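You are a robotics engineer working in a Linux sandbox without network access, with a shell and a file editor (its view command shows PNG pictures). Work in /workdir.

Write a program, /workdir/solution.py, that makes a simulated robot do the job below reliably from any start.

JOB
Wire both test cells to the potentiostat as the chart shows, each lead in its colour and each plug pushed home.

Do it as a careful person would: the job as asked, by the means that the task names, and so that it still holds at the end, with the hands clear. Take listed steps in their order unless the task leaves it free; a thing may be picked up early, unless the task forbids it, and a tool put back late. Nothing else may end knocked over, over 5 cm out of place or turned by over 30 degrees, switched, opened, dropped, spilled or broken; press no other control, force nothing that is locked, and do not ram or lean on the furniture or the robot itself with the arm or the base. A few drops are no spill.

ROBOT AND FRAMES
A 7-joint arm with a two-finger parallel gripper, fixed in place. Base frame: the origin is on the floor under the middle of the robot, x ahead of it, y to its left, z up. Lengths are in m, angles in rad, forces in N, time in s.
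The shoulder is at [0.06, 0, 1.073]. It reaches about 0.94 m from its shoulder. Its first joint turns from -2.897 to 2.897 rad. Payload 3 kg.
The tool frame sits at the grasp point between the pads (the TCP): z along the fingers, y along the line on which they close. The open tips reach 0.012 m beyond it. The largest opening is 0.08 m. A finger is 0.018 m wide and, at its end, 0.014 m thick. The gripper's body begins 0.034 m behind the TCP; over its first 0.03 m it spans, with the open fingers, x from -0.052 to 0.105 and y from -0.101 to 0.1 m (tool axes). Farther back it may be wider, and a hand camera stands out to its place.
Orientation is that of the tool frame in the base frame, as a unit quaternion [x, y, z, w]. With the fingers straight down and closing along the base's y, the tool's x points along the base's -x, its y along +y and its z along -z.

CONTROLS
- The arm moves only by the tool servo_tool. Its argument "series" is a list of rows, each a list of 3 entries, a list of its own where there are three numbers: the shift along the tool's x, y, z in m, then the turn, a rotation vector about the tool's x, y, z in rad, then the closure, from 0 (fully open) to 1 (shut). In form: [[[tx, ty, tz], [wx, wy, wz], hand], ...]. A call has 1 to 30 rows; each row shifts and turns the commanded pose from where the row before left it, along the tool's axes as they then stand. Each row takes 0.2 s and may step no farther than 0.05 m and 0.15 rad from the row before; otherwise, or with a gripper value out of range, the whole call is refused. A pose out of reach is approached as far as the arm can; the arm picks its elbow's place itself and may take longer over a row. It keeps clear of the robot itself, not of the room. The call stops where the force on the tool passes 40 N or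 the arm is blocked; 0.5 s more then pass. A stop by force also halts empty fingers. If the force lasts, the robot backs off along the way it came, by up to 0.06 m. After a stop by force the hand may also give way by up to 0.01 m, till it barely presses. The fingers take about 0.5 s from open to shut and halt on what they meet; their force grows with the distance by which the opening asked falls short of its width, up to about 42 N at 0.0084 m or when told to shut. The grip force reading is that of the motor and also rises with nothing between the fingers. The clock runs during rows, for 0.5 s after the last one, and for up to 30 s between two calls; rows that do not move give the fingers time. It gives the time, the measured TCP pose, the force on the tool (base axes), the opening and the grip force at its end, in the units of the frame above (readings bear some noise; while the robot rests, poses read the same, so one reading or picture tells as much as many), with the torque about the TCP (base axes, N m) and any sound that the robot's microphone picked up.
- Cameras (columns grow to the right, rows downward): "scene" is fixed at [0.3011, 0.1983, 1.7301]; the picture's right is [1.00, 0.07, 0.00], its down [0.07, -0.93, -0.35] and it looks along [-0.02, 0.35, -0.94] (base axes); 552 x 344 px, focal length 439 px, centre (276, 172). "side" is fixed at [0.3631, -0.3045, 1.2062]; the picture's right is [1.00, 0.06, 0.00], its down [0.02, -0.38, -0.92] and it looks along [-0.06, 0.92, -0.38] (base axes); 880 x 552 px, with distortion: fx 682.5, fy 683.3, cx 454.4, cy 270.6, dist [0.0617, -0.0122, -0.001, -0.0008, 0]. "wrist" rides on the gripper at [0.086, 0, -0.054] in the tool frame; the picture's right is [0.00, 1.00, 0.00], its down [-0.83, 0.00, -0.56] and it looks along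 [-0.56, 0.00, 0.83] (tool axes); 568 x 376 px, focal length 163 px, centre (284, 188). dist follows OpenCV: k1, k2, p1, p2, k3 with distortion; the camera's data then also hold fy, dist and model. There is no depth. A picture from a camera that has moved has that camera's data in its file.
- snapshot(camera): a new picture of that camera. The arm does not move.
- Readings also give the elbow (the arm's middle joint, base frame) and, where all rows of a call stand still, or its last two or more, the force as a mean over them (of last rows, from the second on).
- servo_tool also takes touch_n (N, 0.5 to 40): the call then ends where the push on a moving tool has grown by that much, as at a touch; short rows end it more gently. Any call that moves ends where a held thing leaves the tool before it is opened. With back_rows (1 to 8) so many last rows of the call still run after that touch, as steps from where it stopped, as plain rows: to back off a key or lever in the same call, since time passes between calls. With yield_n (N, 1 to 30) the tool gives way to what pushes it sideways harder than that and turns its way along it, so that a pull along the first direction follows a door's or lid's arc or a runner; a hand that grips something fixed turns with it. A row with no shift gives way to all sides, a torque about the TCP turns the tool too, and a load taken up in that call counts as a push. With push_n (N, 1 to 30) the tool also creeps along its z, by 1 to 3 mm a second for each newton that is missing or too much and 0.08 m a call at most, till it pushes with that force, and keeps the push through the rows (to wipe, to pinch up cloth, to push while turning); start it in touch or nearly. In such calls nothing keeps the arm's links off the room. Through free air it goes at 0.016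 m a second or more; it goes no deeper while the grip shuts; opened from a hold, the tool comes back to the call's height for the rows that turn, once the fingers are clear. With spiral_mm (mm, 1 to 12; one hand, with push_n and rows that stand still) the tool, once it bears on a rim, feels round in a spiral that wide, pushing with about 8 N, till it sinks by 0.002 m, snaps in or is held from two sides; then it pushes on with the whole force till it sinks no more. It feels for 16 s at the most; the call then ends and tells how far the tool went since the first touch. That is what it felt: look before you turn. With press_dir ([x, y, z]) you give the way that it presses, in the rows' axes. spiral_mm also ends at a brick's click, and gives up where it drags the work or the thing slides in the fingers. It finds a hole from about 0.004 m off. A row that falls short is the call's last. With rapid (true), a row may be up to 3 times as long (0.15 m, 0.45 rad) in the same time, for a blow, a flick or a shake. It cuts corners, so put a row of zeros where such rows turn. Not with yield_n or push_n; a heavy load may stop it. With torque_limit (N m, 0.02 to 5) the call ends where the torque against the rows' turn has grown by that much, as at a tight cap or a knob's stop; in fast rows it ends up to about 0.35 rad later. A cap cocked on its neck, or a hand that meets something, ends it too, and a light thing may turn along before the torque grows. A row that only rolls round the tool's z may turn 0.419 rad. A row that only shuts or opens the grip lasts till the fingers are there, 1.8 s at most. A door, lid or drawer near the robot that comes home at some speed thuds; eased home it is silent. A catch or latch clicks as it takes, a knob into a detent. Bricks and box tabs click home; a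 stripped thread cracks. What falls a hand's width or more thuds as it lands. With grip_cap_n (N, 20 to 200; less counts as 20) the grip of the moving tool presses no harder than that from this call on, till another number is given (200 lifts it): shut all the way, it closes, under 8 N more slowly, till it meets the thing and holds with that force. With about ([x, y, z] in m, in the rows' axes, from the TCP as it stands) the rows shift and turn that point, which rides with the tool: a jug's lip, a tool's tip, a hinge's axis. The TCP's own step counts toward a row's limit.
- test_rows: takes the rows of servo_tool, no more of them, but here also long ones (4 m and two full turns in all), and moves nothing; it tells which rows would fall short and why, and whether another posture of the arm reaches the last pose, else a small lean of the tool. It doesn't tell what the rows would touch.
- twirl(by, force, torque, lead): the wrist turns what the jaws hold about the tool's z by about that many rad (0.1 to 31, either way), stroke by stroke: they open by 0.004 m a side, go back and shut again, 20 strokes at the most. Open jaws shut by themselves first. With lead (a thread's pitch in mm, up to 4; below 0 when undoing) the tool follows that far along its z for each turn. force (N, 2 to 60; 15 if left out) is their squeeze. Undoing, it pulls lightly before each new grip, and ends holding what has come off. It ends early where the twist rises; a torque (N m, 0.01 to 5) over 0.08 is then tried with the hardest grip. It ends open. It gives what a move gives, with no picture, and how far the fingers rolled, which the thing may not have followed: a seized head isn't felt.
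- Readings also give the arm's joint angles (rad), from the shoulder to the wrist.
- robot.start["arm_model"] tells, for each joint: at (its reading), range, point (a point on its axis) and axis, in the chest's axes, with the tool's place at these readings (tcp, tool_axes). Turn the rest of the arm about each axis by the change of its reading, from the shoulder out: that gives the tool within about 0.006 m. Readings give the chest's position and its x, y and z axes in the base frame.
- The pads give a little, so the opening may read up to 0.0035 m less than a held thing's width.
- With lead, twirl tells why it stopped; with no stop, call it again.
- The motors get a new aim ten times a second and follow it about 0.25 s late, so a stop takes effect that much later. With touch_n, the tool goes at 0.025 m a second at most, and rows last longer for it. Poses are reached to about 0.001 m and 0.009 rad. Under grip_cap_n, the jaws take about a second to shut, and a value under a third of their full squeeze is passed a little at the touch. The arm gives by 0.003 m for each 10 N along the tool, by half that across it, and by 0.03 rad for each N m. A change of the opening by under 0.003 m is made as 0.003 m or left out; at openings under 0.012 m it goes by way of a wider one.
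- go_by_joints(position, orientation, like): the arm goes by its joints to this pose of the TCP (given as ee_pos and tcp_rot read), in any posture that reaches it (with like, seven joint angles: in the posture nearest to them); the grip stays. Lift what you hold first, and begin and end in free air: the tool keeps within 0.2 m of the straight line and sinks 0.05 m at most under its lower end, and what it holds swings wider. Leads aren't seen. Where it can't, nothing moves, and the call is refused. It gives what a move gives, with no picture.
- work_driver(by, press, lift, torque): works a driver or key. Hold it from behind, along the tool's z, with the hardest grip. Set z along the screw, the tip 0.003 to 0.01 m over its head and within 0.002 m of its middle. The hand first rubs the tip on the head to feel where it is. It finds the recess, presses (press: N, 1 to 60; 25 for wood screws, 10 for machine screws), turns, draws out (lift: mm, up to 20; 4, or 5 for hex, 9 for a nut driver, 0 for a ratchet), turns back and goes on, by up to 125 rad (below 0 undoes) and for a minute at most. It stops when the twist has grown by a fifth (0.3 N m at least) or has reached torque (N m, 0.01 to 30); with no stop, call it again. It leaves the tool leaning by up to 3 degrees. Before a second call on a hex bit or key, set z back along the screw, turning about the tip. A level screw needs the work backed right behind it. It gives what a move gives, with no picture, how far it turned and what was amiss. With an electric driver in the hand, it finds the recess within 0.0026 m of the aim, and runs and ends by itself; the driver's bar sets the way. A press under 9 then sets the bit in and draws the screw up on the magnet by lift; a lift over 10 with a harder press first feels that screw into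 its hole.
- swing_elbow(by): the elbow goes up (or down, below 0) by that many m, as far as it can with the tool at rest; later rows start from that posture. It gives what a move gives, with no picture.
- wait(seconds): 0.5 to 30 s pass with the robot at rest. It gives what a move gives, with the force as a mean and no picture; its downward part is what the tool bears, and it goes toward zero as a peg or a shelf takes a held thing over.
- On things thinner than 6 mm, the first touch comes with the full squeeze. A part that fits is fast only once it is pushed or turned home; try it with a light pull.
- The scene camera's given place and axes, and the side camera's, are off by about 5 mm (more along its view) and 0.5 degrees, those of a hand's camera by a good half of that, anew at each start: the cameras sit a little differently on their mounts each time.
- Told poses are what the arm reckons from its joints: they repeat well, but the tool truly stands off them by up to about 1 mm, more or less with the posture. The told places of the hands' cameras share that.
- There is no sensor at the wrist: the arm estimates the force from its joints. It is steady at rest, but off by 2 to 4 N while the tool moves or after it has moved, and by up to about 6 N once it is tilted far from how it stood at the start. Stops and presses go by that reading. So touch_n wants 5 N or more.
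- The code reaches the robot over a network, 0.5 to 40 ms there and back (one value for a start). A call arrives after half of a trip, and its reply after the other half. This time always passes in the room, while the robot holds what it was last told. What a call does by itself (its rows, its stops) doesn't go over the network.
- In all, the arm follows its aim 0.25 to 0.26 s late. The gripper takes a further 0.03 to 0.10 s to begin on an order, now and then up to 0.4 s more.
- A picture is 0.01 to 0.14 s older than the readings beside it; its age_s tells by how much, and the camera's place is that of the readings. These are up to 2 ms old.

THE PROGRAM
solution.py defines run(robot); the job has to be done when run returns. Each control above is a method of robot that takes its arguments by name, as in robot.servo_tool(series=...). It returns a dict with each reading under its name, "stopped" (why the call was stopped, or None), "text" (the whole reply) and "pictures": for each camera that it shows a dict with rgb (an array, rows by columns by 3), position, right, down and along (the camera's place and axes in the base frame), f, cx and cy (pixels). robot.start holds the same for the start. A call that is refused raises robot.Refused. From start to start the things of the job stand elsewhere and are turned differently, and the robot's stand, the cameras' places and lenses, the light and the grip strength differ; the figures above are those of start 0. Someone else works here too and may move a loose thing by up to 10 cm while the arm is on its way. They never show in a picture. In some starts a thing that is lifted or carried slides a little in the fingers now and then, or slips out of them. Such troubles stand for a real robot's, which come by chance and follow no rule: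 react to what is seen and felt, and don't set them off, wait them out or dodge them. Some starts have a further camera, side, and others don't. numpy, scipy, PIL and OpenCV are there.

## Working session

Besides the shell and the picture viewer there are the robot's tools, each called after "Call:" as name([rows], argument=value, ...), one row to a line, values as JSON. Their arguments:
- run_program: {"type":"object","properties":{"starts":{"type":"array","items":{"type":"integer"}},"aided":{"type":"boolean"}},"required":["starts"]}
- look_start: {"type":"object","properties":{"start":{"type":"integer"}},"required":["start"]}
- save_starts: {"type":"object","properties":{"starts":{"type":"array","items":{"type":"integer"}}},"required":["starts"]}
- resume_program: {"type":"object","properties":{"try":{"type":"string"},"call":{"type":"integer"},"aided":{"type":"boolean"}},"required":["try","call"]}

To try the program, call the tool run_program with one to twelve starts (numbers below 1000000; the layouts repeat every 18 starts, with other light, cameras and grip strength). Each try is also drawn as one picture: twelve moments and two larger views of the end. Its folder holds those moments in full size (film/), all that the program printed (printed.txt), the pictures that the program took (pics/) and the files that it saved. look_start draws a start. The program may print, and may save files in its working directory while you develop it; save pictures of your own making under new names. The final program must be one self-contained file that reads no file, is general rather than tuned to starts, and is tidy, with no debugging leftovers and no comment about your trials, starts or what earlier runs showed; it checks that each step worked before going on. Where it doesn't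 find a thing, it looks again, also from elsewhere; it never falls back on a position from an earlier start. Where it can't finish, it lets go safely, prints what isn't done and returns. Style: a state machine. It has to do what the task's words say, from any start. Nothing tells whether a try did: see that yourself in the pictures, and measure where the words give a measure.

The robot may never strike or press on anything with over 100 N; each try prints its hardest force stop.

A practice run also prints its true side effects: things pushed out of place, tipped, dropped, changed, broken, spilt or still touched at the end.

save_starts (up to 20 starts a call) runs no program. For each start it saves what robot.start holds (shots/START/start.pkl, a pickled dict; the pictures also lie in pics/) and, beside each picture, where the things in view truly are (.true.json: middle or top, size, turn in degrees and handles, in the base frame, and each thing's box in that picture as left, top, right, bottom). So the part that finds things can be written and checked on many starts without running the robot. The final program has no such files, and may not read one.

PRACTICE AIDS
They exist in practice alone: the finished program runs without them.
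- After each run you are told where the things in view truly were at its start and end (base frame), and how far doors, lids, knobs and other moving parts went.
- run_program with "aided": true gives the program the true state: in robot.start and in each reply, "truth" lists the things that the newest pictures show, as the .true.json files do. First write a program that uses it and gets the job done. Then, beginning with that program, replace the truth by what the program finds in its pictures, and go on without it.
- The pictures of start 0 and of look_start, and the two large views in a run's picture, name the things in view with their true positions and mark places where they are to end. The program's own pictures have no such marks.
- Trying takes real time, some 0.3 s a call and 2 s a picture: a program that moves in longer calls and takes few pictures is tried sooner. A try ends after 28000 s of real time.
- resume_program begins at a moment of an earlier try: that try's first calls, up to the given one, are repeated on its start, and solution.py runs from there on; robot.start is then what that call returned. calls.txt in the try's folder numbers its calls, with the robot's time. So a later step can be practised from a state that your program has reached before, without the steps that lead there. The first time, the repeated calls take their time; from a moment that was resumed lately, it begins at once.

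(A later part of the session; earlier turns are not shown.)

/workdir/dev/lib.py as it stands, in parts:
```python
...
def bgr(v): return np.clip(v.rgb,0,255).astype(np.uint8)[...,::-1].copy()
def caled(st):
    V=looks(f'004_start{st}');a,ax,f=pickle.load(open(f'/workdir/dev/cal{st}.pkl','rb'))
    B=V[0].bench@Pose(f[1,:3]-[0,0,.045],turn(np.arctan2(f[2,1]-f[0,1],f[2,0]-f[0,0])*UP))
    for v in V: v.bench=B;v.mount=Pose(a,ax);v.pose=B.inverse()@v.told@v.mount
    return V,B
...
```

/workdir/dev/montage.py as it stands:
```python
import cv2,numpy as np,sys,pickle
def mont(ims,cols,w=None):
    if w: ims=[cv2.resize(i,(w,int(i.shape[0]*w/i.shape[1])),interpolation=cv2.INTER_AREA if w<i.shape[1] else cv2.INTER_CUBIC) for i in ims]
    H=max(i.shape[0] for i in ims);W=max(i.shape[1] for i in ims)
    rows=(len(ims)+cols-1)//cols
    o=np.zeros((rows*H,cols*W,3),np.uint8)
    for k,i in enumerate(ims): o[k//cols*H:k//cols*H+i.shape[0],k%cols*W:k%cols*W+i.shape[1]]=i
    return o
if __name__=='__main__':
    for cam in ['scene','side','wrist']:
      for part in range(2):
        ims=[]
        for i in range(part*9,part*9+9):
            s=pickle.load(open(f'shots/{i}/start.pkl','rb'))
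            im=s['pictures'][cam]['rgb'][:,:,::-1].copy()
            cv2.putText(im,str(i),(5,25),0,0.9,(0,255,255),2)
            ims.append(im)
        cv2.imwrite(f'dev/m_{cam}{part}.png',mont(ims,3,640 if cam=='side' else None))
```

View /workdir/dev/a.png

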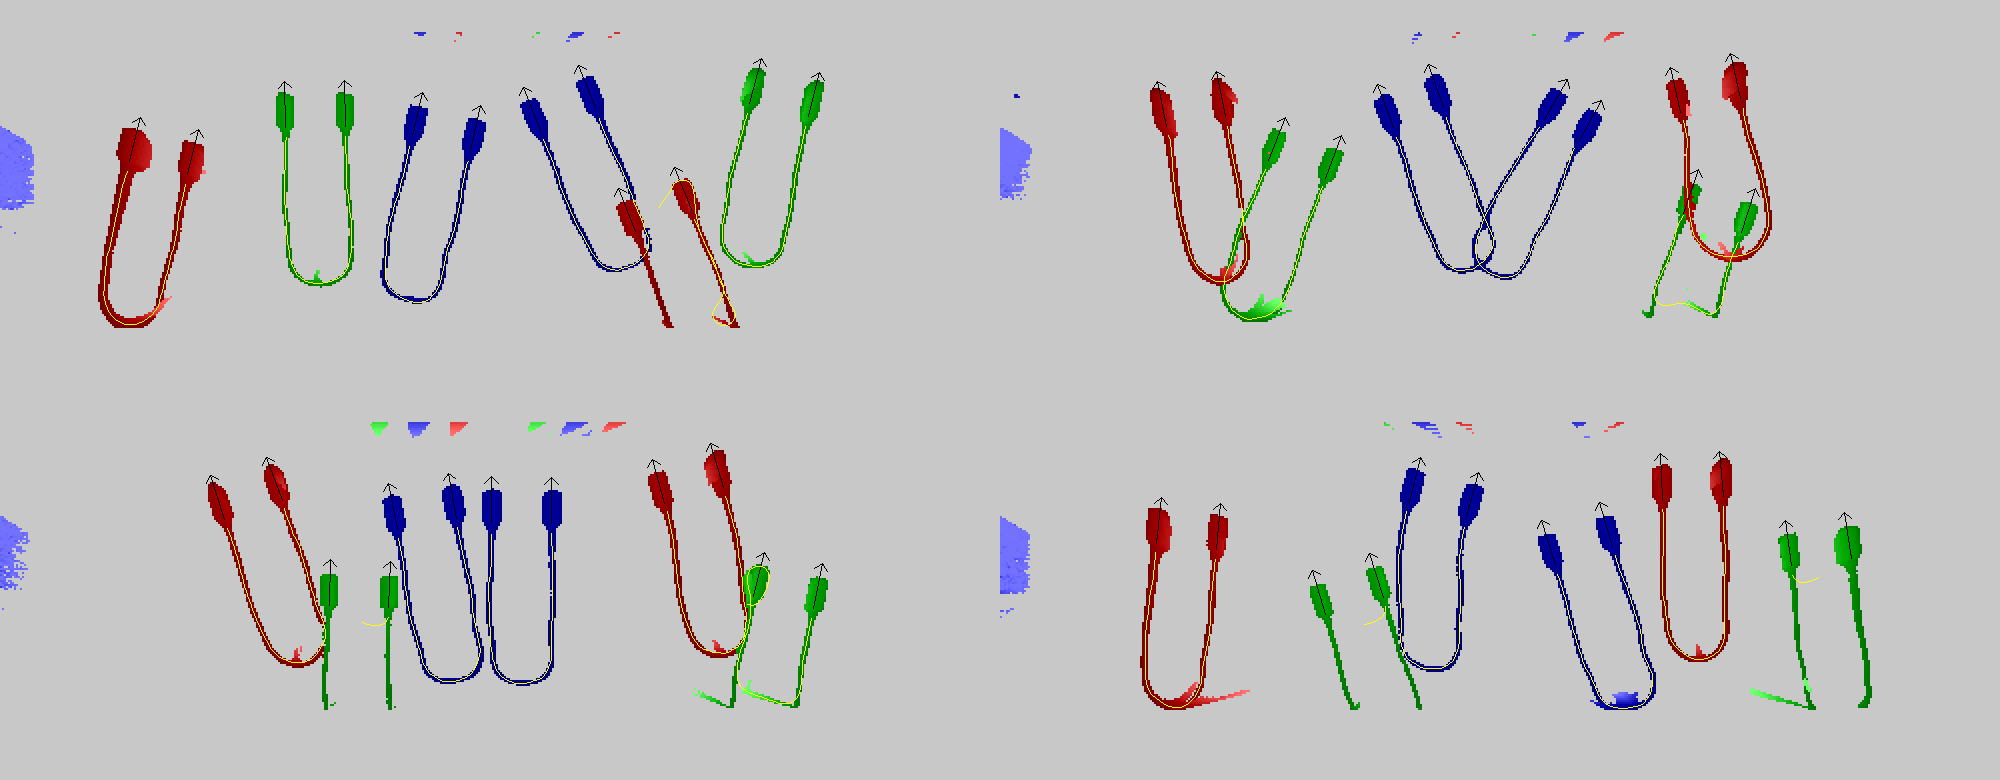

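```bash
cd /workdir; ls; ls src dev runs; wc -l src/*.py dev/*.py; cat src/p0_head.py
```

```text
dev
pics
runs
shots
solution.py
src
start0
dev:
a.png
all.py
b.png
base.py
c.png
cal0.pkl
cal2.pkl
cal4.pkl
cal7.pkl
e1.py
e2.py
e3.py
geo.py
lib.py
m_scene0.png
m_scene1.png
m_side0.png
m_side1.png
m_wrist0.png
m_wrist1.png
mk.sh
montage.py
t1.py
t2.py
t3.py
t4.py
t5.py
t6.py
trace.py

runs:
002_start0
003_start0
004_start0
004_start2
004_start4
004_start7

src:
p0_head.py
p1_instruments.py
p2_plugs.py
p3_survey.py
p5_arm.py
  146 src/p0_head.py
  129 src/p1_instruments.py
   71 src/p2_plugs.py
  190 src/p3_survey.py
   69 src/p5_arm.py
  605 dev/all.py
   44 dev/base.py
   17 dev/e1.py
   34 dev/e2.py
   24 dev/e3.py
   13 dev/geo.py
   42 dev/lib.py
   18 dev/montage.py
   12 dev/t1.py
   17 dev/t2.py
   13 dev/t3.py
   17 dev/t4.py
   37 dev/t5.py
   15 dev/t6.py
   16 dev/trace.py
 1529 total
"""Wire both test cells to the potentiostat as the chart shows.

The program is a state machine (see Job). It works in the bench frame: the origin is on
the bench under the middle of the potentiostat's front, x runs along the fronts to the
right, y into them and z up.
"""
import itertools
from dataclasses import dataclass, field

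import cv2
import numpy as np
from scipy import ndimage
from scipy.optimize import least_squares
from scipy.spatial import cKDTree
from scipy.spatial.transform import Rotation

UP = np.array([0.0, 0.0, 1.0])
RED, GREEN, BLUE, WHITE = range(4)
COLOUR_NAMES = ("red", "green", "blue")

# The instruments (m).
SOCKET_PITCH = 0.04
SOCKET_RADIUS = 0.012
SOCKET_HEIGHT = 0.045
CHANNEL_X = SOCKET_PITCH * np.array([-3, -2, -1, 1, 2, 3])
CELL_X = SOCKET_PITCH * np.array([-1, 0, 1])

# The plugs (m).
PLUG_WIDTH = 0.016
BODY_LENGTH = 0.03
PIN_LENGTH = 0.016
SLEEVE_LENGTH = 0.01
CORD_LENGTH = 0.33

MAX_OPENING = 0.08
# The hand's camera as designed, in the tool frame.
CAMERA_AT = np.array([0.086, 0.0, -0.054])
FREE_FIELD = 0.19      # the fingertips appear lower than this many focal lengths under the middle


def unit(v):
    return v / np.linalg.norm(v)


def turn(rotvec):
    return Rotation.from_rotvec(rotvec).as_matrix()


def heading(yaw, pitch=0.0):
    """The direction that is turned by yaw from +y to the left and raised by pitch."""
    return np.array([-np.sin(yaw) * np.cos(pitch), np.cos(yaw) * np.cos(pitch), np.sin(pitch)])


def yaw_of(v):
    return float(np.arctan2(-v[0], v[1]))


def wrap(angle):
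    return (angle + np.pi) % (2 * np.pi) - np.pi


def tool_axes(yaw, tilt, roll=0.0):
    """Fingers down and tilted towards the heading, the camera behind them."""
    ahead = heading(yaw)
    z = ahead * np.sin(tilt) - UP * np.cos(tilt)
    x = -ahead * np.cos(tilt) - UP * np.sin(tilt)
    return turn(roll * ahead) @ np.array([x, np.cross(z, x), z]).T


@dataclass
class Pose:
    """A place and three axes (the columns of a matrix)."""
    at: np.ndarray
    axes: np.ndarray

    def __matmul__(self, other):
        return Pose(self.out(other.at), self.axes @ other.axes)

    def inverse(self):
        return Pose(-self.at @ self.axes, self.axes.T)

    def out(self, points):
        return points @ self.axes.T + self.at

    def into(self, points):
        return (points - self.at) @ self.axes


NO_SHIFT = Pose(np.zeros(3), np.eye(3))


# ------------------------------------------------------------------------------ pictures

class View:
    """A picture, free of lens distortion and colour cast, and its camera's pose."""

    def __init__(self, picture):
        self.focal = np.array([picture["f"], picture.get("fy", picture["f"])], float)
        self.centre = np.array([picture["cx"], picture["cy"]], float) - 0.5
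        rgb = np.ascontiguousarray(picture["rgb"])
        if picture.get("dist") is not None:
            lens = np.array([[self.focal[0], 0, self.centre[0]], [0, self.focal[1], self.centre[1]], [0, 0, 1]])
            rgb = cv2.undistort(rgb, lens, np.asarray(picture["dist"], float))
        rgb = rgb.astype(np.float32)
        top = rgb.max(2)
        grey = (rgb.min(2) > 0.7 * top) & (top > 50) & (top < 245)
        white = np.median(rgb[grey], axis=0) if grey.any() else np.ones(3)
        self.rgb = rgb * (white.mean() / white).astype(np.float32)
        axes = np.array([picture["right"], picture["down"], picture["along"]], float).T
        self.told = Pose(np.array(picture["position"], float), Rotation.from_matrix(axes).as_matrix())
        self.pose = self.told
        others = np.maximum(np.roll(self.rgb, 1, 2), np.roll(self.rgb, 2, 2))
        self.chroma = self.rgb - others
        self.tint = self.chroma / (self.rgb + 20)

    def project(self, points):
        local = self.pose.into(points)
        return local[..., :2] / np.maximum(local[..., 2:], 1e-4) * self.focal + self.centre

    def shows(self, points):
        """Which points appear in the part of the picture that the fingers never hide."""
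        pixels = self.project(points)
        last_row = self.centre[1] + FREE_FIELD * self.focal[1]
        return (pixels >= 0).all(-1) & (pixels[..., 0] <= self.rgb.shape[1] - 1) & (pixels[..., 1] < last_row)

    def rays(self, pixels):
        flat = (np.asarray(pixels, float) - self.centre) / self.focal
        return np.concatenate([flat, np.ones_like(flat[..., :1])], -1) @ self.pose.axes.T

    def on_level(self, pixels, z):
        rays = self.rays(pixels)
        return self.pose.at + rays * (z - self.pose.at[2]) / rays[..., 2:]

    def sample(self, image, points, border=0.0):
        """The image's values where a two-dimensional array of points appears."""
        return sample(image, self.project(points), border)


def sample(image, pixels, border=0.0):
    return cv2.remap(image, pixels.astype(np.float32), None, cv2.INTER_LINEAR,
                     borderMode=cv2.BORDER_CONSTANT, borderValue=(border,) * 4)


def plane_grid(origin, across, down, xs, ys):
    return origin + xs[None, :, None] * across + ys[:, None, None] * down
```

```bash
cd /workdir; cat src/p1_instruments.py src/p2_plugs.py
```

```text
# --------------------------------------------------------------------------- instruments

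def round_blobs(view, colour):
    """Middles and areas of the filled ellipses of a colour."""
    count, labels, stats, middles = cv2.connectedComponentsWithStats(
        (view.tint[..., colour] > 0.25).astype(np.uint8))
    blobs = []
    for k in range(1, count):
        left, top, width, height, area = stats[k]
        if 6 <= area <= 2500:
            rows, cols = np.nonzero(labels[top:top + height, left:left + width] == k)
            spread = np.linalg.eigvalsh(np.cov(cols, rows, bias=True) + np.eye(2) / 12)
            if area > 0.75 * 4 * np.pi * np.sqrt(spread.prod()) and spread[1] < 12 * spread[0]:
                blobs.append((middles[k], area, colour))
    return blobs


def front_pose(params):
    """The frame of a row of sockets from its middle (x, y, z) and its yaw."""
    return Pose(np.array(params[:3], float), turn(params[3] * UP))


def along_x(xs):
    return np.outer(xs, [1.0, 0.0, 0.0])


def find_potentiostat(view):
    """The frame and the colours of the potentiostat's six sockets, or None."""
    blobs = [blob for colour in range(3) for blob in round_blobs(view, colour)]
    triples = []
    for a, c in itertools.permutations(blobs, 2):
        span = np.linalg.norm(c[0] - a[0])
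        if a[2] != c[2] and span < 9 * np.sqrt(a[1]):
            triples += [(a, b, c) for b in blobs if b[2] not in (a[2], c[2])
                        and np.linalg.norm(b[0] - (a[0] + c[0]) / 2) < 0.12 * span]
    best, least = None, 0.04
    for first, second in itertools.permutations(triples, 2):
        pixels = np.array([blob[0] for blob in first + second])
        steps = np.diff(pixels, axis=0) / np.diff(CHANNEL_X)[:, None]
        if np.linalg.norm(np.diff(steps, axis=0), axis=1).max() > 0.3 * np.linalg.norm(steps[2]):
            continue
        rays = view.rays(pixels[[0, -1]])
        if rays[:, 2].max() > -0.1:
            continue
        ends = rays / -rays[:, 2:]
        ends = view.pose.at + ends * np.ptp(CHANNEL_X) / np.linalg.norm(ends[1] - ends[0])
        guess = [*ends.mean(0), yaw_of(np.cross(UP, ends[1] - ends[0]))]
        fit = least_squares(lambda p: (view.project(front_pose(p).out(along_x(CHANNEL_X))) - pixels).ravel(), guess)
        front = front_pose(fit.x)
        if front.into(view.pose.at)[1] > 0:
            continue
        corners = view.project(front.out(SOCKET_RADIUS * np.array([[0, 0, 0], [1, 0, 0], [0, 0, 1.0]])))
        size = np.median([blob[1] for blob in first + second]) / (np.pi * abs(np.linalg.det(corners[1:] - corners[0])))
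        error = np.abs(fit.fun).max() / np.linalg.norm(pixels[1] - pixels[0])
        if 0.5 < size < 1.8 and error < least * 2:
            best, least = (front, [blob[2] for blob in first + second]), error / 2
    return best


def socket_signal(view, colour):
    return view.rgb.min(2) if colour == WHITE else np.ascontiguousarray(view.chroma[..., colour])


def find_socket(view, front, x, colour, reach):
    """The pixel of a socket's middle, looked for within reach of where it should be, or None."""
    cell = 0.0005
    half = round(1.25 * SOCKET_RADIUS / cell)
    steps = np.arange(-half - round(reach / cell), half + round(reach / cell) + 1) * cell
    grid = plane_grid(front.out(np.array([x, 0.0, 0.0])), front.axes[:, 0], -UP, steps, steps)
    radius = np.hypot(*np.mgrid[-half:half + 1, -half:half + 1]) * cell
    disc = np.clip((SOCKET_RADIUS - radius) / 0.002 + 0.5, 0, 1).astype(np.float32)
    ring = ((radius < half * cell) & (radius > 0.005)).astype(np.float32)
    score = np.nan_to_num(cv2.matchTemplate(view.sample(socket_signal(view, colour), grid), disc,
                                            cv2.TM_CCOEFF_NORMED, mask=ring), posinf=0.0)
    row, col = np.unravel_index(score.argmax(), score.shape)
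    if score[row, col] < 0.85 or not (0 < row < len(score) - 1 and 0 < col < len(score) - 1):
        return None
    fine = [(a - c) / (2 * (a - 2 * b + c)) for a, b, c in (score[row - 1:row + 2, col], score[row, col - 1:col + 2])]
    middle = grid[row + half, col + half] + cell * (fine[1] * front.axes[:, 0] - fine[0] * UP)
    rim = middle + 1.3 * SOCKET_RADIUS * np.array([UP, -UP, front.axes[:, 0], -front.axes[:, 0]])
    return view.project(middle) if view.shows(rim).all() else None


def find_cells(view):
    """Where the middle sockets of the two cells lie along the bench, or None."""
    cell = 0.001
    xs, zs = np.arange(-0.45, 0.45, cell), np.arange(-0.022, 0.0225, cell)
    strip = view.sample(socket_signal(view, WHITE), plane_grid(SOCKET_HEIGHT * UP, np.eye(3)[0], -UP, xs, zs))
    down, across = np.mgrid[-15:16, -56:57] * cell
    discs = np.min([np.hypot(across - x, down) for x in CELL_X], 0) < SOCKET_RADIUS
    score = cv2.matchTemplate(strip, discs.astype(np.float32), cv2.TM_CCOEFF_NORMED).max(0)
    middles = xs[56:-56]
    sides = [score * (side * middles > CHANNEL_X[-1] + 2 * SOCKET_PITCH) for side in (-1, 1)]
    return [middles[side.argmax()] for side in sides] if min(side.max() for side in sides) > 0.55 else None


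def calibrate(views, bench, mount, fronts, rows):
    """Fits the camera's mount and the three fronts to the sockets that the views show.

    fronts holds each front's (x, y, z, yaw) and rows its sockets' (x, colour).
    Gives the mount, the fronts and whether the fit is sound.
    """
    told = [bench.inverse() @ view.told for view in views]
    params = np.concatenate([mount.at, Rotation.from_matrix(mount.axes).as_rotvec(), np.ravel(fronts)])

    def place(p):
        for view, pose in zip(views, told):
            view.pose = pose @ Pose(p[:3], turn(p[3:6]))
        return [front_pose(front) for front in p[6:].reshape(-1, 4)]

    def residuals(p):
        poses = place(p)
        errors = [view.project(poses[k].out(np.array([x, 0.0, 0.0]))) - pixel for view, k, x, pixel in seen]
        return np.concatenate([np.ravel(errors), p[:3] / 0.008, p[3:6] / 0.03])

    for reach in (0.015, 0.008, 0.004):
        poses = place(params)
        seen = [(view, k, x, find_socket(view, poses[k], x, colour, reach))
                for view in views for k, row in enumerate(rows) for x, colour in row]
        seen = [entry for entry in seen if entry[3] is not None]
        if min(sum(entry[1] == k for entry in seen) for k in range(len(rows))) < 6:
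            return mount, fronts, False
        fit = least_squares(residuals, params, loss="soft_l1", f_scale=0.5, x_scale=0.001)
        params = fit.x
    place(params)
    trace("calib", None, (len(seen), np.sqrt(np.mean(fit.fun[:-6] ** 2)), params))
    return Pose(params[:3], turn(params[3:6])), params[6:].reshape(-1, 4), np.median(np.abs(fit.fun)) < 0.6


# --------------------------------------------------------------------------------- plugs

def plug_pose(params):
    """A plug's frame from the middle of its body (x, y, z), yaw, pitch and roll. The pin points along +y."""
    x, y, z, yaw, pitch, roll = params
    return Pose(np.array([x, y, z]), turn(yaw * UP) @ turn([pitch, 0, 0]) @ turn([0, roll, 0]))


def plug_corners():
    angles = (np.arange(8) + 0.5) * np.pi / 4
    ring = PLUG_WIDTH / 2 / np.cos(np.pi / 8) * np.c_[np.cos(angles), np.zeros(8), np.sin(angles)]
    return np.concatenate([ring + [0, end * BODY_LENGTH / 2, 0] for end in (-1, 1)])


def outline_edges(view, pose, colour, reach):
    """Seeks the edge of the colour across the outline of a plug's body.

    Gives the outline's points (plug frame) at which there is one, the outward normals,
    the edge's pixels, and how many points were tried.
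    """
    corners = plug_corners()
    pixels = view.project(pose.out(corners))
    hull = cv2.convexHull(pixels.astype(np.float32), returnPoints=False).ravel()
    points, normals = [], []
    for a, b in zip(hull, np.roll(hull, -1)):
        side = pixels[b] - pixels[a]
        count = int(np.clip(np.linalg.norm(side), 1, 25))
        points += [corners[a] + (corners[b] - corners[a]) * (k + 0.5) / count for k in range(count)]
        normals += [unit(np.array([side[1], -side[0]]))] * count
    points, normals = np.array(points), np.array(normals)
    starts = view.project(pose.out(points))
    fine = 0.25
    offsets = np.arange(-reach - 3, reach + 3 + fine, fine)
    across = starts[:, None] + offsets[None, :, None] * normals[:, None]
    chroma = sample(np.maximum(view.chroma[..., colour], 0), across)
    tint = sample(view.tint, across)
    span = round(2 / fine)
    drop = chroma[:, :-2 * span] - chroma[:, 2 * span:]
    fall = (chroma[:, span - 3:-span - 3] - chroma[:, span + 3:len(offsets) - span + 3]) * (tint[:, 2 * span:, colour] < 0.2)
    index, peak = np.arange(len(points)), fall.argmax(1)
    window = chroma[index[:, None], peak[:, None] + np.arange(2 * span + 1)]
    height = np.maximum(drop[index, peak], 1)
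    inside = np.clip((window - window[:, -1:]) / height[:, None], 0, 1).sum(1) - 0.5
    found = offsets[peak] + inside * fine
    sound = (height > 8) & (tint[index, peak, colour] > 0.25) & (tint[index, peak + 2 * span].max(1) < 0.2)
    sound &= np.abs(found) < reach
    return points[sound], normals[sound], (starts + found[:, None] * normals)[sound], len(points)


def fit_plug(views, colour, params, looseness, reaches=(4, 2, 1.5)):
    """Fits a plug's pose to its outline in the views.

    looseness says how far each parameter may be off. Gives the parameters and the share
    of the outline that agrees with them.
    """
    guess, params, share = np.array(params, float), np.array(params, float), 0.0
    for reach in reaches:
        edges = [(view, *outline_edges(view, plug_pose(params), colour, reach)) for view in views]

        def errors(p):
            pose = plug_pose(p)
            return np.concatenate([((view.project(pose.out(points)) - pixels) * normals).sum(1)
                                   for view, points, normals, pixels, _ in edges])

        fit = least_squares(lambda p: np.concatenate([errors(p), (p - guess) / looseness]), params,
                            loss="soft_l1", f_scale=0.4, x_scale=looseness, max_nfev=12)
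        params = fit.x
        share = np.sum(np.abs(errors(params)) < 0.7) / sum(edge[4] for edge in edges)
    return params, share
```

```bash
cd /workdir; cat src/p3_survey.py src/p5_arm.py; cat dev/mk.sh dev/trace.py dev/lib.py dev/e3.py
```

```text
# -------------------------------------------------------------------------------- survey

CELL = 0.002
GRID_X = np.arange(-0.5, 0.5, CELL)
GRID_Y = np.arange(-0.36, 0.14, CELL)
GRID_Z = np.arange(0.002, 0.06, CELL)
GRID_CORNER = np.array([GRID_X[0], GRID_Y[0]])


def lookup(grid, points):
    """The values of a map of the bench under the points."""
    index = np.rint((points[..., :2] - GRID_CORNER) / CELL).astype(int)
    return grid[np.clip(index[..., 1], 0, len(GRID_Y) - 1), np.clip(index[..., 0], 0, len(GRID_X) - 1)]


def map_points():
    return np.stack(np.meshgrid(GRID_X, GRID_Y), -1)


def carve(views, furniture):
    """The space that every view shows as coloured, as a mask [colour, z, y, x]."""
    shape = (len(GRID_Z), len(GRID_Y), len(GRID_X))
    seen, painted = np.zeros(shape, np.uint8), np.zeros(shape, np.uint8)
    votes = np.zeros((*shape, 3), np.uint8)
    for view in views:
        layers = np.zeros((*view.rgb.shape[:2], 4), np.float32)
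        layers[..., :3] = np.clip(np.minimum(view.tint / 0.24, view.chroma / 16), 0, 1)
        layers[:int(view.centre[1] + FREE_FIELD * view.focal[1]), :, 3] = 1
        lens = np.array([[view.focal[0], 0, view.centre[0]], [0, view.focal[1], view.centre[1]], [0, 0, 1]])
        near = np.linalg.norm(map_points() - view.pose.at[:2], axis=-1) < 0.42
        for level, z in enumerate(GRID_Z):
            plane = np.c_[np.eye(3)[:, :2] * CELL, np.array([*GRID_CORNER, z]) - view.pose.at]
            cut = cv2.warpPerspective(layers, lens @ view.pose.axes.T @ plane, shape[:0:-1],
                                      flags=cv2.INTER_LINEAR | cv2.WARP_INVERSE_MAP)
            ahead = map_points() @ view.pose.axes[:2, 2] + (z * UP - view.pose.at) @ view.pose.axes[:, 2] > 0.02
            valid = (cut[..., 3] > 0.99) & near & ahead
            seen[level] += valid
            painted[level] += valid & (cut[..., :3].sum(-1) > 0.4)
            votes[level] += valid[..., None] & (cut[..., :3] > 0.4)
    solid = (painted == seen) & (furniture <= 0)
    return np.array([solid & (votes[..., colour] >= np.maximum(2, 0.55 * seen)) for colour in range(3)])


@dataclass(eq=False)
class Plug:
    colour: int
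    params: np.ndarray
    share: float
    socket: object = None
    mate: object = None
    cord: np.ndarray = None

    @property
    def pose(self):
        return plug_pose(self.params)

    @property
    def at(self):
        return self.params[:3]

    @property
    def yaw(self):
        return wrap(self.params[3])

    def on_axis(self, distance):
        return self.at + np.multiply.outer(distance, self.pose.axes[:, 1])


def sleeve_lead(views, colour, params):
    """How much more of the colour shows behind a body, where its sleeve is, than at its pin."""
    steps = BODY_LENGTH / 2 + np.linspace(0.003, 0.012, 5)
    ends = plug_pose(params).out(np.array([[[x, side * y, 0] for y in steps for x in (-0.0015, 0, 0.0015)]
                                           for side in (-1, 1)]))
    return np.mean([(view.sample(view.tint[..., colour], ends) > 0.25).mean(1) for view in views], 0) @ [1, -1]


def refine_plug(views, colour, params, looseness=(0.01, 0.01, 0.006, 0.4, 0.2, 0.15)):
    """The plug that the views show near params, the right way round, or None."""
    corners = plug_pose(params).out(plug_corners())
    views = sorted((view for view in views if view.shows(corners).all()),
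                   key=lambda view: np.linalg.norm(view.pose.at - params[:3]))[:4]
    if not views:
        return None
    params, share = fit_plug(views, colour, params, np.array(looseness))
    if sleeve_lead(views, colour, params) < 0:
        params = params * [1, 1, 1, 1, -1, -1] + [0, 0, 0, np.pi, 0, 0]
    return Plug(colour, params, share)


def find_plugs(views, solid, colour):
    """The plugs of a colour: the thick parts of its space whose outline is that of a plug."""
    filled = ndimage.uniform_filter(solid.astype(np.float32), (5, 7, 7), mode="constant")
    index = np.argwhere(solid)
    points = np.c_[GRID_X[index[:, 2]], GRID_Y[index[:, 1]], GRID_Z[index[:, 0]]]
    thickness = filled[solid]
    left, plugs = thickness > 0.62, []
    for _ in range(12):
        if not left.any():
            break
        middle = points[np.argmax(thickness * left)]
        for _ in range(3):
            body = points[(np.linalg.norm(points - middle, axis=1) < 0.017) & (thickness > 0.5)]
            middle = body.mean(0)
        left[np.argmax(thickness * left)] = False
        left &= np.linalg.norm(points - middle, axis=1) > 0.012
        yaws = np.arange(0, np.pi, 0.1)
        inside = [np.sum((np.abs((body - middle) @ turn(yaw * UP))[:, :2] < [0.006, 0.017]).all(1)) for yaw in yaws]
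        plug = refine_plug(views, colour, np.array([*middle, yaws[np.argmax(inside)], 0, 0]))
        if plug and plug.share > 0.35:
            plugs.append(plug)
            left &= (np.abs(plug.pose.into(points)) > [0.011, 0.022, 0.03]).any(1)
    plugs.sort(key=lambda plug: -plug.share)
    return [plug for k, plug in enumerate(plugs)
            if all(np.linalg.norm(plug.at - other.at) > 0.014 for other in plugs[:k])][:4]


def follow_cord(toll, plug, others):
    """Follows a plug's cord over a map of tolls. Gives the cheapest (cost, path) to each other plug."""
    step, bends = 0.005, np.array([-0.45, -0.25, -0.1, 0.0, 0.1, 0.25, 0.45])
    root = BODY_LENGTH / 2 + SLEEVE_LENGTH
    at, yaw, cost = plug.on_axis(-root)[None, :2], np.array([plug.yaw + np.pi]), np.zeros(1)
    history, ends = [], {other: (np.inf, 0, 0) for other in others}
    for count in range(1, int(1.25 * CORD_LENGTH / step)):
        parent = np.repeat(np.arange(len(at)), len(bends))
        bend = np.tile(bends, len(at))
        yaw = yaw[parent] + bend
        at = at[parent] + step * np.c_[-np.sin(yaw), np.cos(yaw)]
        cost = cost[parent] + 4 * bend ** 2 + lookup(toll, at)
        order = np.argsort(cost)
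        keys = np.rint(at[order] / 0.0015) @ [1e5, 1e2] + np.rint(yaw[order] / 0.13) % 48
        keep = order[np.sort(np.unique(keys, return_index=True)[1])[:1200]]
        at, yaw, cost = at[keep], yaw[keep], cost[keep]
        history.append((at, parent[keep]))
        for other in others:
            total = (cost + np.sum((at - other.on_axis(-root)[:2]) ** 2, 1) / 0.003 ** 2
                     + 4 * wrap(yaw - other.yaw) ** 2 + ((count * step - CORD_LENGTH) / 0.012) ** 2)
            ends[other] = min(ends[other], (total.min(), count, total.argmin()))
    found = {}
    for other, (total, count, index) in ends.items():
        path = []
        for at, parent in history[:count][::-1]:
            path.append(at[index])
            index = parent[index]
        found[other] = (total, np.array([plug.on_axis(-root)[:2], *path[::-1]]))
    return found


def pair_plugs(plugs, solid):
    """Sets each plug's mate and cord. Gives how clearly the best pairing of any colour beats the next."""
    margin = np.inf
    for colour in range(3):
        group = [plug for plug in plugs if plug.colour == colour]
        own = solid[colour].any(0)
        toll = np.minimum(ndimage.distance_transform_edt(~own) ** 2 / 3, 3)
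        toll = np.where(solid.any((0, 1)), np.minimum(toll, 0.5), toll)
        toll += 0.3 * (1 - ndimage.gaussian_filter(own.astype(float), 1))
        links = {}
        for k, plug in enumerate(group[:-1]):
            links.update({(plug, other): link for other, link in follow_cord(toll, plug, group[k + 1:]).items()})
        pixels = map_points()[own]
        options = []
        for pairs in itertools.combinations(links, len(group) // 2):
            if pairs and len(set(sum(pairs, ()))) == 2 * len(pairs):
                paths = np.concatenate([links[pair][1] for pair in pairs])
                missed = np.sum(cKDTree(paths).query(pixels)[0] > 0.007)
                options.append((sum(links[pair][0] for pair in pairs) + 0.15 * missed, pairs))
        options.sort(key=lambda option: option[0])
        trace("pairs", None, (colour, [(round(c, 1), [round(links[p][0], 1) for p in ps], [len(links[p][1]) for p in ps]) for c, ps in options]))
        if len(options) > 1:
            margin = min(margin, options[1][0] - options[0][0])
        for first, second in options[0][1] if options else ():
            first.mate, second.mate = second, first
            first.cord = links[first, second][1]
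            second.cord = first.cord[::-1]
    return margin


def furniture_map(cell_fronts):
    """The heights of the instruments, and of what stands round the bench, with a little room to spare."""
    x, y = np.moveaxis(map_points(), -1, 0)
    heights = np.where((np.abs(x) < 0.147) & (y > -0.003), 0.087, 0.0)
    for front in cell_fronts:
        across, deep = x - front.at[0], y - front.at[1]
        heights[(np.abs(across) < 0.067) & (deep > -0.003)] = 0.082
        heights[np.hypot(across, deep - 0.058) < 0.037] = 0.092
        heights[np.hypot(across, deep - 0.058) < 0.033] = 0.2
    heights[(x < -0.42) & (y < -0.22)] = 0.5
    return heights


# ----------------------------------------------------------------------------------- arm

class Arm:
    """Moves the tool to poses that are given in the bench frame."""

    def __init__(self, robot):
        self.robot = robot
        self.reply = robot.start
        self.bench = NO_SHIFT
        self.mount = NO_SHIFT
        self.opening = MAX_OPENING
        self.aim = self.measured()

    def measured(self):
        return Pose(np.array(self.reply["ee_pos"]), Rotation.from_quat(self.reply["tcp_rot"]).as_matrix())

    @property
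    def pose(self):
        return self.bench.inverse() @ self.measured()

    @property
    def force(self):
        return np.array(self.reply.get("mean force", self.reply["ft_force"])) @ self.bench.axes

    @property
    def gap(self):
        return self.reply["finger_gap"]

    def row(self, shift=(0, 0, 0), rotvec=(0, 0, 0)):
        return [list(map(float, shift)), list(map(float, rotvec)), float(1 - self.opening / MAX_OPENING)]

    def send(self, rows, aim, **options):
        """Runs the rows, which lead to aim. Tells why they were stopped, or None."""
        for first in range(0, len(rows), 30):
            self.reply = self.robot.servo_tool(series=rows[first:first + 30], **options)
            trace("servo", self.reply, options)
            if self.reply["stopped"]:
                break
        fell_short = np.linalg.norm(self.measured().at - aim.at) > 0.015
        self.aim = self.measured() if self.reply["stopped"] or fell_short else aim
        return self.reply["stopped"]

    def move(self, *poses, step=0.04, **options):
        """Goes through the poses on straight lines. Tells why it was stopped, or None."""
        rows, here = [], self.aim
        for pose in poses:
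            there = self.bench @ pose
            rotvec = Rotation.from_matrix(here.axes.T @ there.axes).as_rotvec()
            count = int(np.ceil(max(np.linalg.norm(there.at - here.at) / step,
                                    np.linalg.norm(rotvec) / min(0.14, 5 * step), 1e-3)))
            for k in range(count):
                axes = here.axes @ turn(rotvec * k / count)
                rows.append(self.row((there.at - here.at) @ axes / count, rotvec / count))
            here = there
        return self.send(rows, here, **options)

    def grip(self, opening):
        self.opening = opening
        self.send([self.row()], self.aim)

    def look(self):
        """A new picture from the hand, with the camera's pose in the bench frame."""
        picture = self.robot.snapshot(camera="wrist")
        view = View(picture["pictures"]["wrist"])
        view.pose = self.bench.inverse() @ view.told @ self.mount
        trace("look", picture, self)
        return view

#!/bin/bash
cd /workdir; cat src/p*.py dev/trace.py "$@" > solution.py

import pickle as _pk, time as _tm, os as _os
np.set_printoptions(precision=4,suppress=True,linewidth=170)
_N=[0]
def log(*a):
    with open('trace.txt','a') as f: print(*a,file=f)
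def trace(kind,reply,x=None):
    if kind=='servo':
        _N[0]+=1
        log(f"  [{_N[0]}] t{reply['time_s']} p{reply['ee_pos']} F{reply['ft_force']} {reply.get('mean force','')} gap{reply['finger_gap']} {reply.get('heard','')} {x if x else ''} {(reply['stopped'] or '')[:90]}")
    elif kind=='look':
        _N[0]+=1
        _os.makedirs('looks',exist_ok=True)
        _pk.dump(dict(pic=reply['pictures']['wrist'],truth=reply.get('truth'),bench=(x.bench.at,x.bench.axes),mount=(x.mount.at,x.mount.axes),reply={k:v for k,v in x.reply.items() if k not in('pictures',)}),open(f'looks/{_N[0]:04d}.pkl','wb'))
        log(f'  [{_N[0]}] look')
    else: log(kind,x)
import glob,pickle,sys,os
import numpy as np
np.set_printoptions(precision=4,suppress=True,linewidth=170)
sys.path.insert(0,'/workdir/dev')
from montage import mont
_src=''.join(open(f).read() for f in sorted(glob.glob('/workdir/src/p*.py')))
exec(compile(_src,'/workdir/dev/all.py','exec'),globals())
open('/workdir/dev/all.py','w').write(_src)
def start(i): return pickle.load(open(f'/workdir/shots/{i}/start.pkl','rb'))
def trace(kind,reply,x=None): print(kind,x)
def load(f):
    d=pickle.load(open(f,'rb'));v=View(d['pic']);v.bench=Pose(*d['bench']);v.mount=Pose(*d['mount']);v.pose=v.bench.inverse()@v.told@v.mount;v.d=d;return v
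def looks(run): return [load(f) for f in sorted(glob.glob(f'/workdir/runs/{run}/looks/*.pkl'))]
def bgr(v): return np.clip(v.rgb,0,255).astype(np.uint8)[...,::-1].copy()
def caled(st):
    V=looks(f'004_start{st}');a,ax,f=pickle.load(open(f'/workdir/dev/cal{st}.pkl','rb'))
    B=V[0].bench@Pose(f[1,:3]-[0,0,.045],turn(np.arctan2(f[2,1]-f[0,1],f[2,0]-f[0,0])*UP))
    for v in V: v.bench=B;v.mount=Pose(a,ax);v.pose=B.inverse()@v.told@v.mount
    return V,B
def truths(v,t=None):
    B=v.bench
    return [(COLOUR_NAMES.index(x['name'].split()[0]),B.into(np.array(x['centre'])),wrap(np.radians(x['yaw'])-yaw_of(B.axes[:,1])),x['tilt']) for x in (t or v.d['truth']) if 'plug' in x['name']]
def overlay(v,params,z=8,r=25,extra=None):
    P=plug_pose(params);c=v.project(P.at).round().astype(int)
    im=cv2.copyMakeBorder(bgr(v),r,r,r,r,cv2.BORDER_CONSTANT)[max(c[1],0):max(c[1],0)+2*r,max(c[0],0):max(c[0],0)+2*r]
    im=cv2.resize(im,None,fx=z,fy=z,interpolation=cv2.INTER_CUBIC)
    f=lambda px:((px-c+r+.5)*z-.5)
    h=cv2.convexHull(f(v.project(P.out(plug_corners()))).astype(np.int32));cv2.polylines(im,[h],True,(0,255,255),1)
    for y in (extra or []): cv2.circle(im,tuple(f(v.project(P.out(np.array([0,y,0])))).astype(int)),2,(255,0,255),-1)
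    return im
def drawmap(solid,plugs,z=3):
    im=np.full((len(GRID_Y),len(GRID_X),3),200,np.uint8)
    top=np.where(solid.any(1),(solid*GRID_Z[None,:,None,None]).max(1),-1)
    for c in range(3):
        m=(top[c]>0)&(top[c]>=top.max(0));col=np.zeros(3);col[2-c]=1
        im[m]=np.clip((110+top[c][m][:,None]*2800)*col+np.maximum(top[c][m][:,None]-.02,0)*3000*(1-col),0,255)
    im=cv2.resize(im,None,fx=z,fy=z,interpolation=cv2.INTER_NEAREST)
    f=lambda p:(((np.asarray(p)[...,:2]-GRID_CORNER)/CELL+.5)*z).astype(np.int32)
    for p in plugs:
        cv2.arrowedLine(im,tuple(f(p.on_axis(-.015))),tuple(f(p.on_axis(.031))),(0,0,0),1,tipLength=.2)
        if p.cord is not None: cv2.polylines(im,[f(p.cord)],False,(0,255,255),1)
    return im[:int(.39/CELL)*z][::-1].copy()
def run(robot):
    a=Arm(robot)
    rs=[r for r in [find_potentiostat(View(p)) for p in robot.start['pictures'].values()] if r]
    a.bench=Pose(rs[-1][0].at*[1,1,0]+[0,0,.735],rs[-1][0].axes)
    T=lambda x,y,z,yaw=0,tilt=0,roll=0:Pose(np.array([x,y,z],float),tool_axes(yaw,tilt,roll))
    for p in [T(0,-.15,.26),T(0,-.08,.25,0,.6),T(-.17,-.08,.13,0,.3),T(-.17,-.06,.14,.6,.3),T(-.1,-.06,.14,-.6,.3),T(0,-.06,.14,0,0,.3),T(0,-.06,.13,0,.55,-.3),T(.1,-.06,.14,.6,.3),T(.17,-.06,.14,-.6,.3),T(.17,-.08,.13,0,.3),
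              T(.3,-.13,.15,0,-.1),T(.2,-.08,.2,0,-.2),T(.1,-.15,.15),T(-.1,-.15,.15),T(-.2,-.08,.2,0,-.2),T(-.3,-.13,.15,0,-.1)]:
        a.move(p);print('err',(a.pose.at-p.at)*1e3,Rotation.from_matrix(a.pose.axes@p.axes.T).as_rotvec());a.look()
    print(a.reply['text'])
    for rows in ([[[-.4,0,0],[0,0,0],0]],[[[0,0,0],[0,0,3],0]],[[[0.01,0,0],[0,0,0],0]]):
        print(robot.test_rows(series=rows))
    p=T(0,-.12,.1,0,.3);a.move(p)
    for k in range(4):
        e=a.pose.at-p.at;print('err',e*1e3);q=a.bench.inverse()@a.aim;a.move(Pose(q.at-e,q.axes))
    for k in range(3):
        a.grip(0.03);print('err',(a.pose.at-p.at)*1e3)
    if abs(robot.start['ee_pos'][0]-0.0645)<1e-3:
      a.grip(0.016)
      a.move(T(.5,-.12,.15))
      for tilt,roll in [(0,0),(.3,0),(.45,0),(.6,0),(.9,0),(-.6,0),(-1.0,0),(-1.3,0),(0,.3),(0,.6),(0,1.0),(.4,.6),(-.4,.6),(0,-.6)]:
        a.move(T(.55,-.1,.12,0,tilt,roll));a.move(T(.55,-.1,.075,0,tilt,roll))
        s=a.move(T(.55,-.1,0,0,tilt,roll),touch_n=6);print('PROBE',tilt,roll,a.pose.at,a.force,a.pose.axes[2])
        robot.snapshot(camera='side')
        a.move(T(.55,-.1,.12,0,tilt,roll))
```

View /workdir/start0/pics/000_side.png

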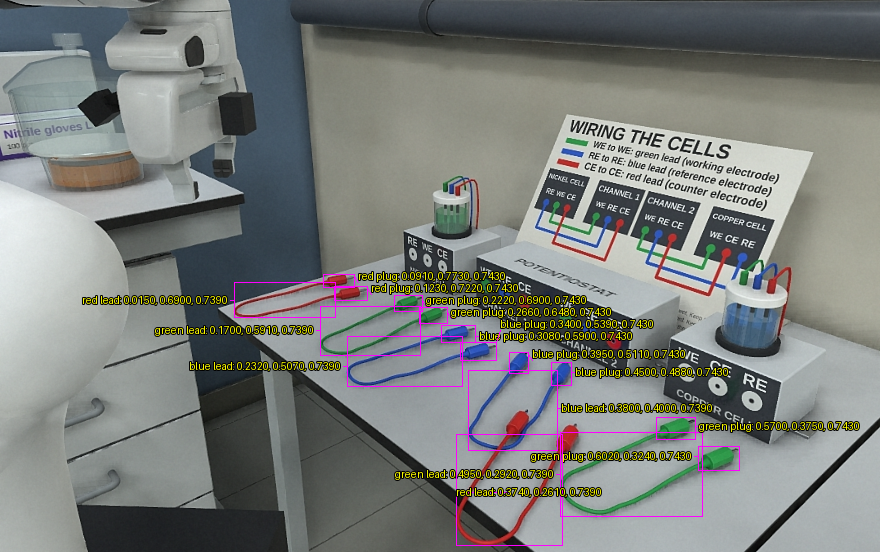

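```bash
cd /workdir/dev; cat > t7.py <<'E'
from lib import *
ims=[]
for st in (0,2):
    V,B=caled(st)
    im=bgr(V[1])[::-1,::-1]
    ims.append(cv2.resize(im[100:376,130:440],None,fx=2.2,fy=2.2,interpolation=cv2.INTER_CUBIC))
cv2.imwrite('a.png',np.hstack(ims))
E
python t7.py
```

```text
(no output)
```

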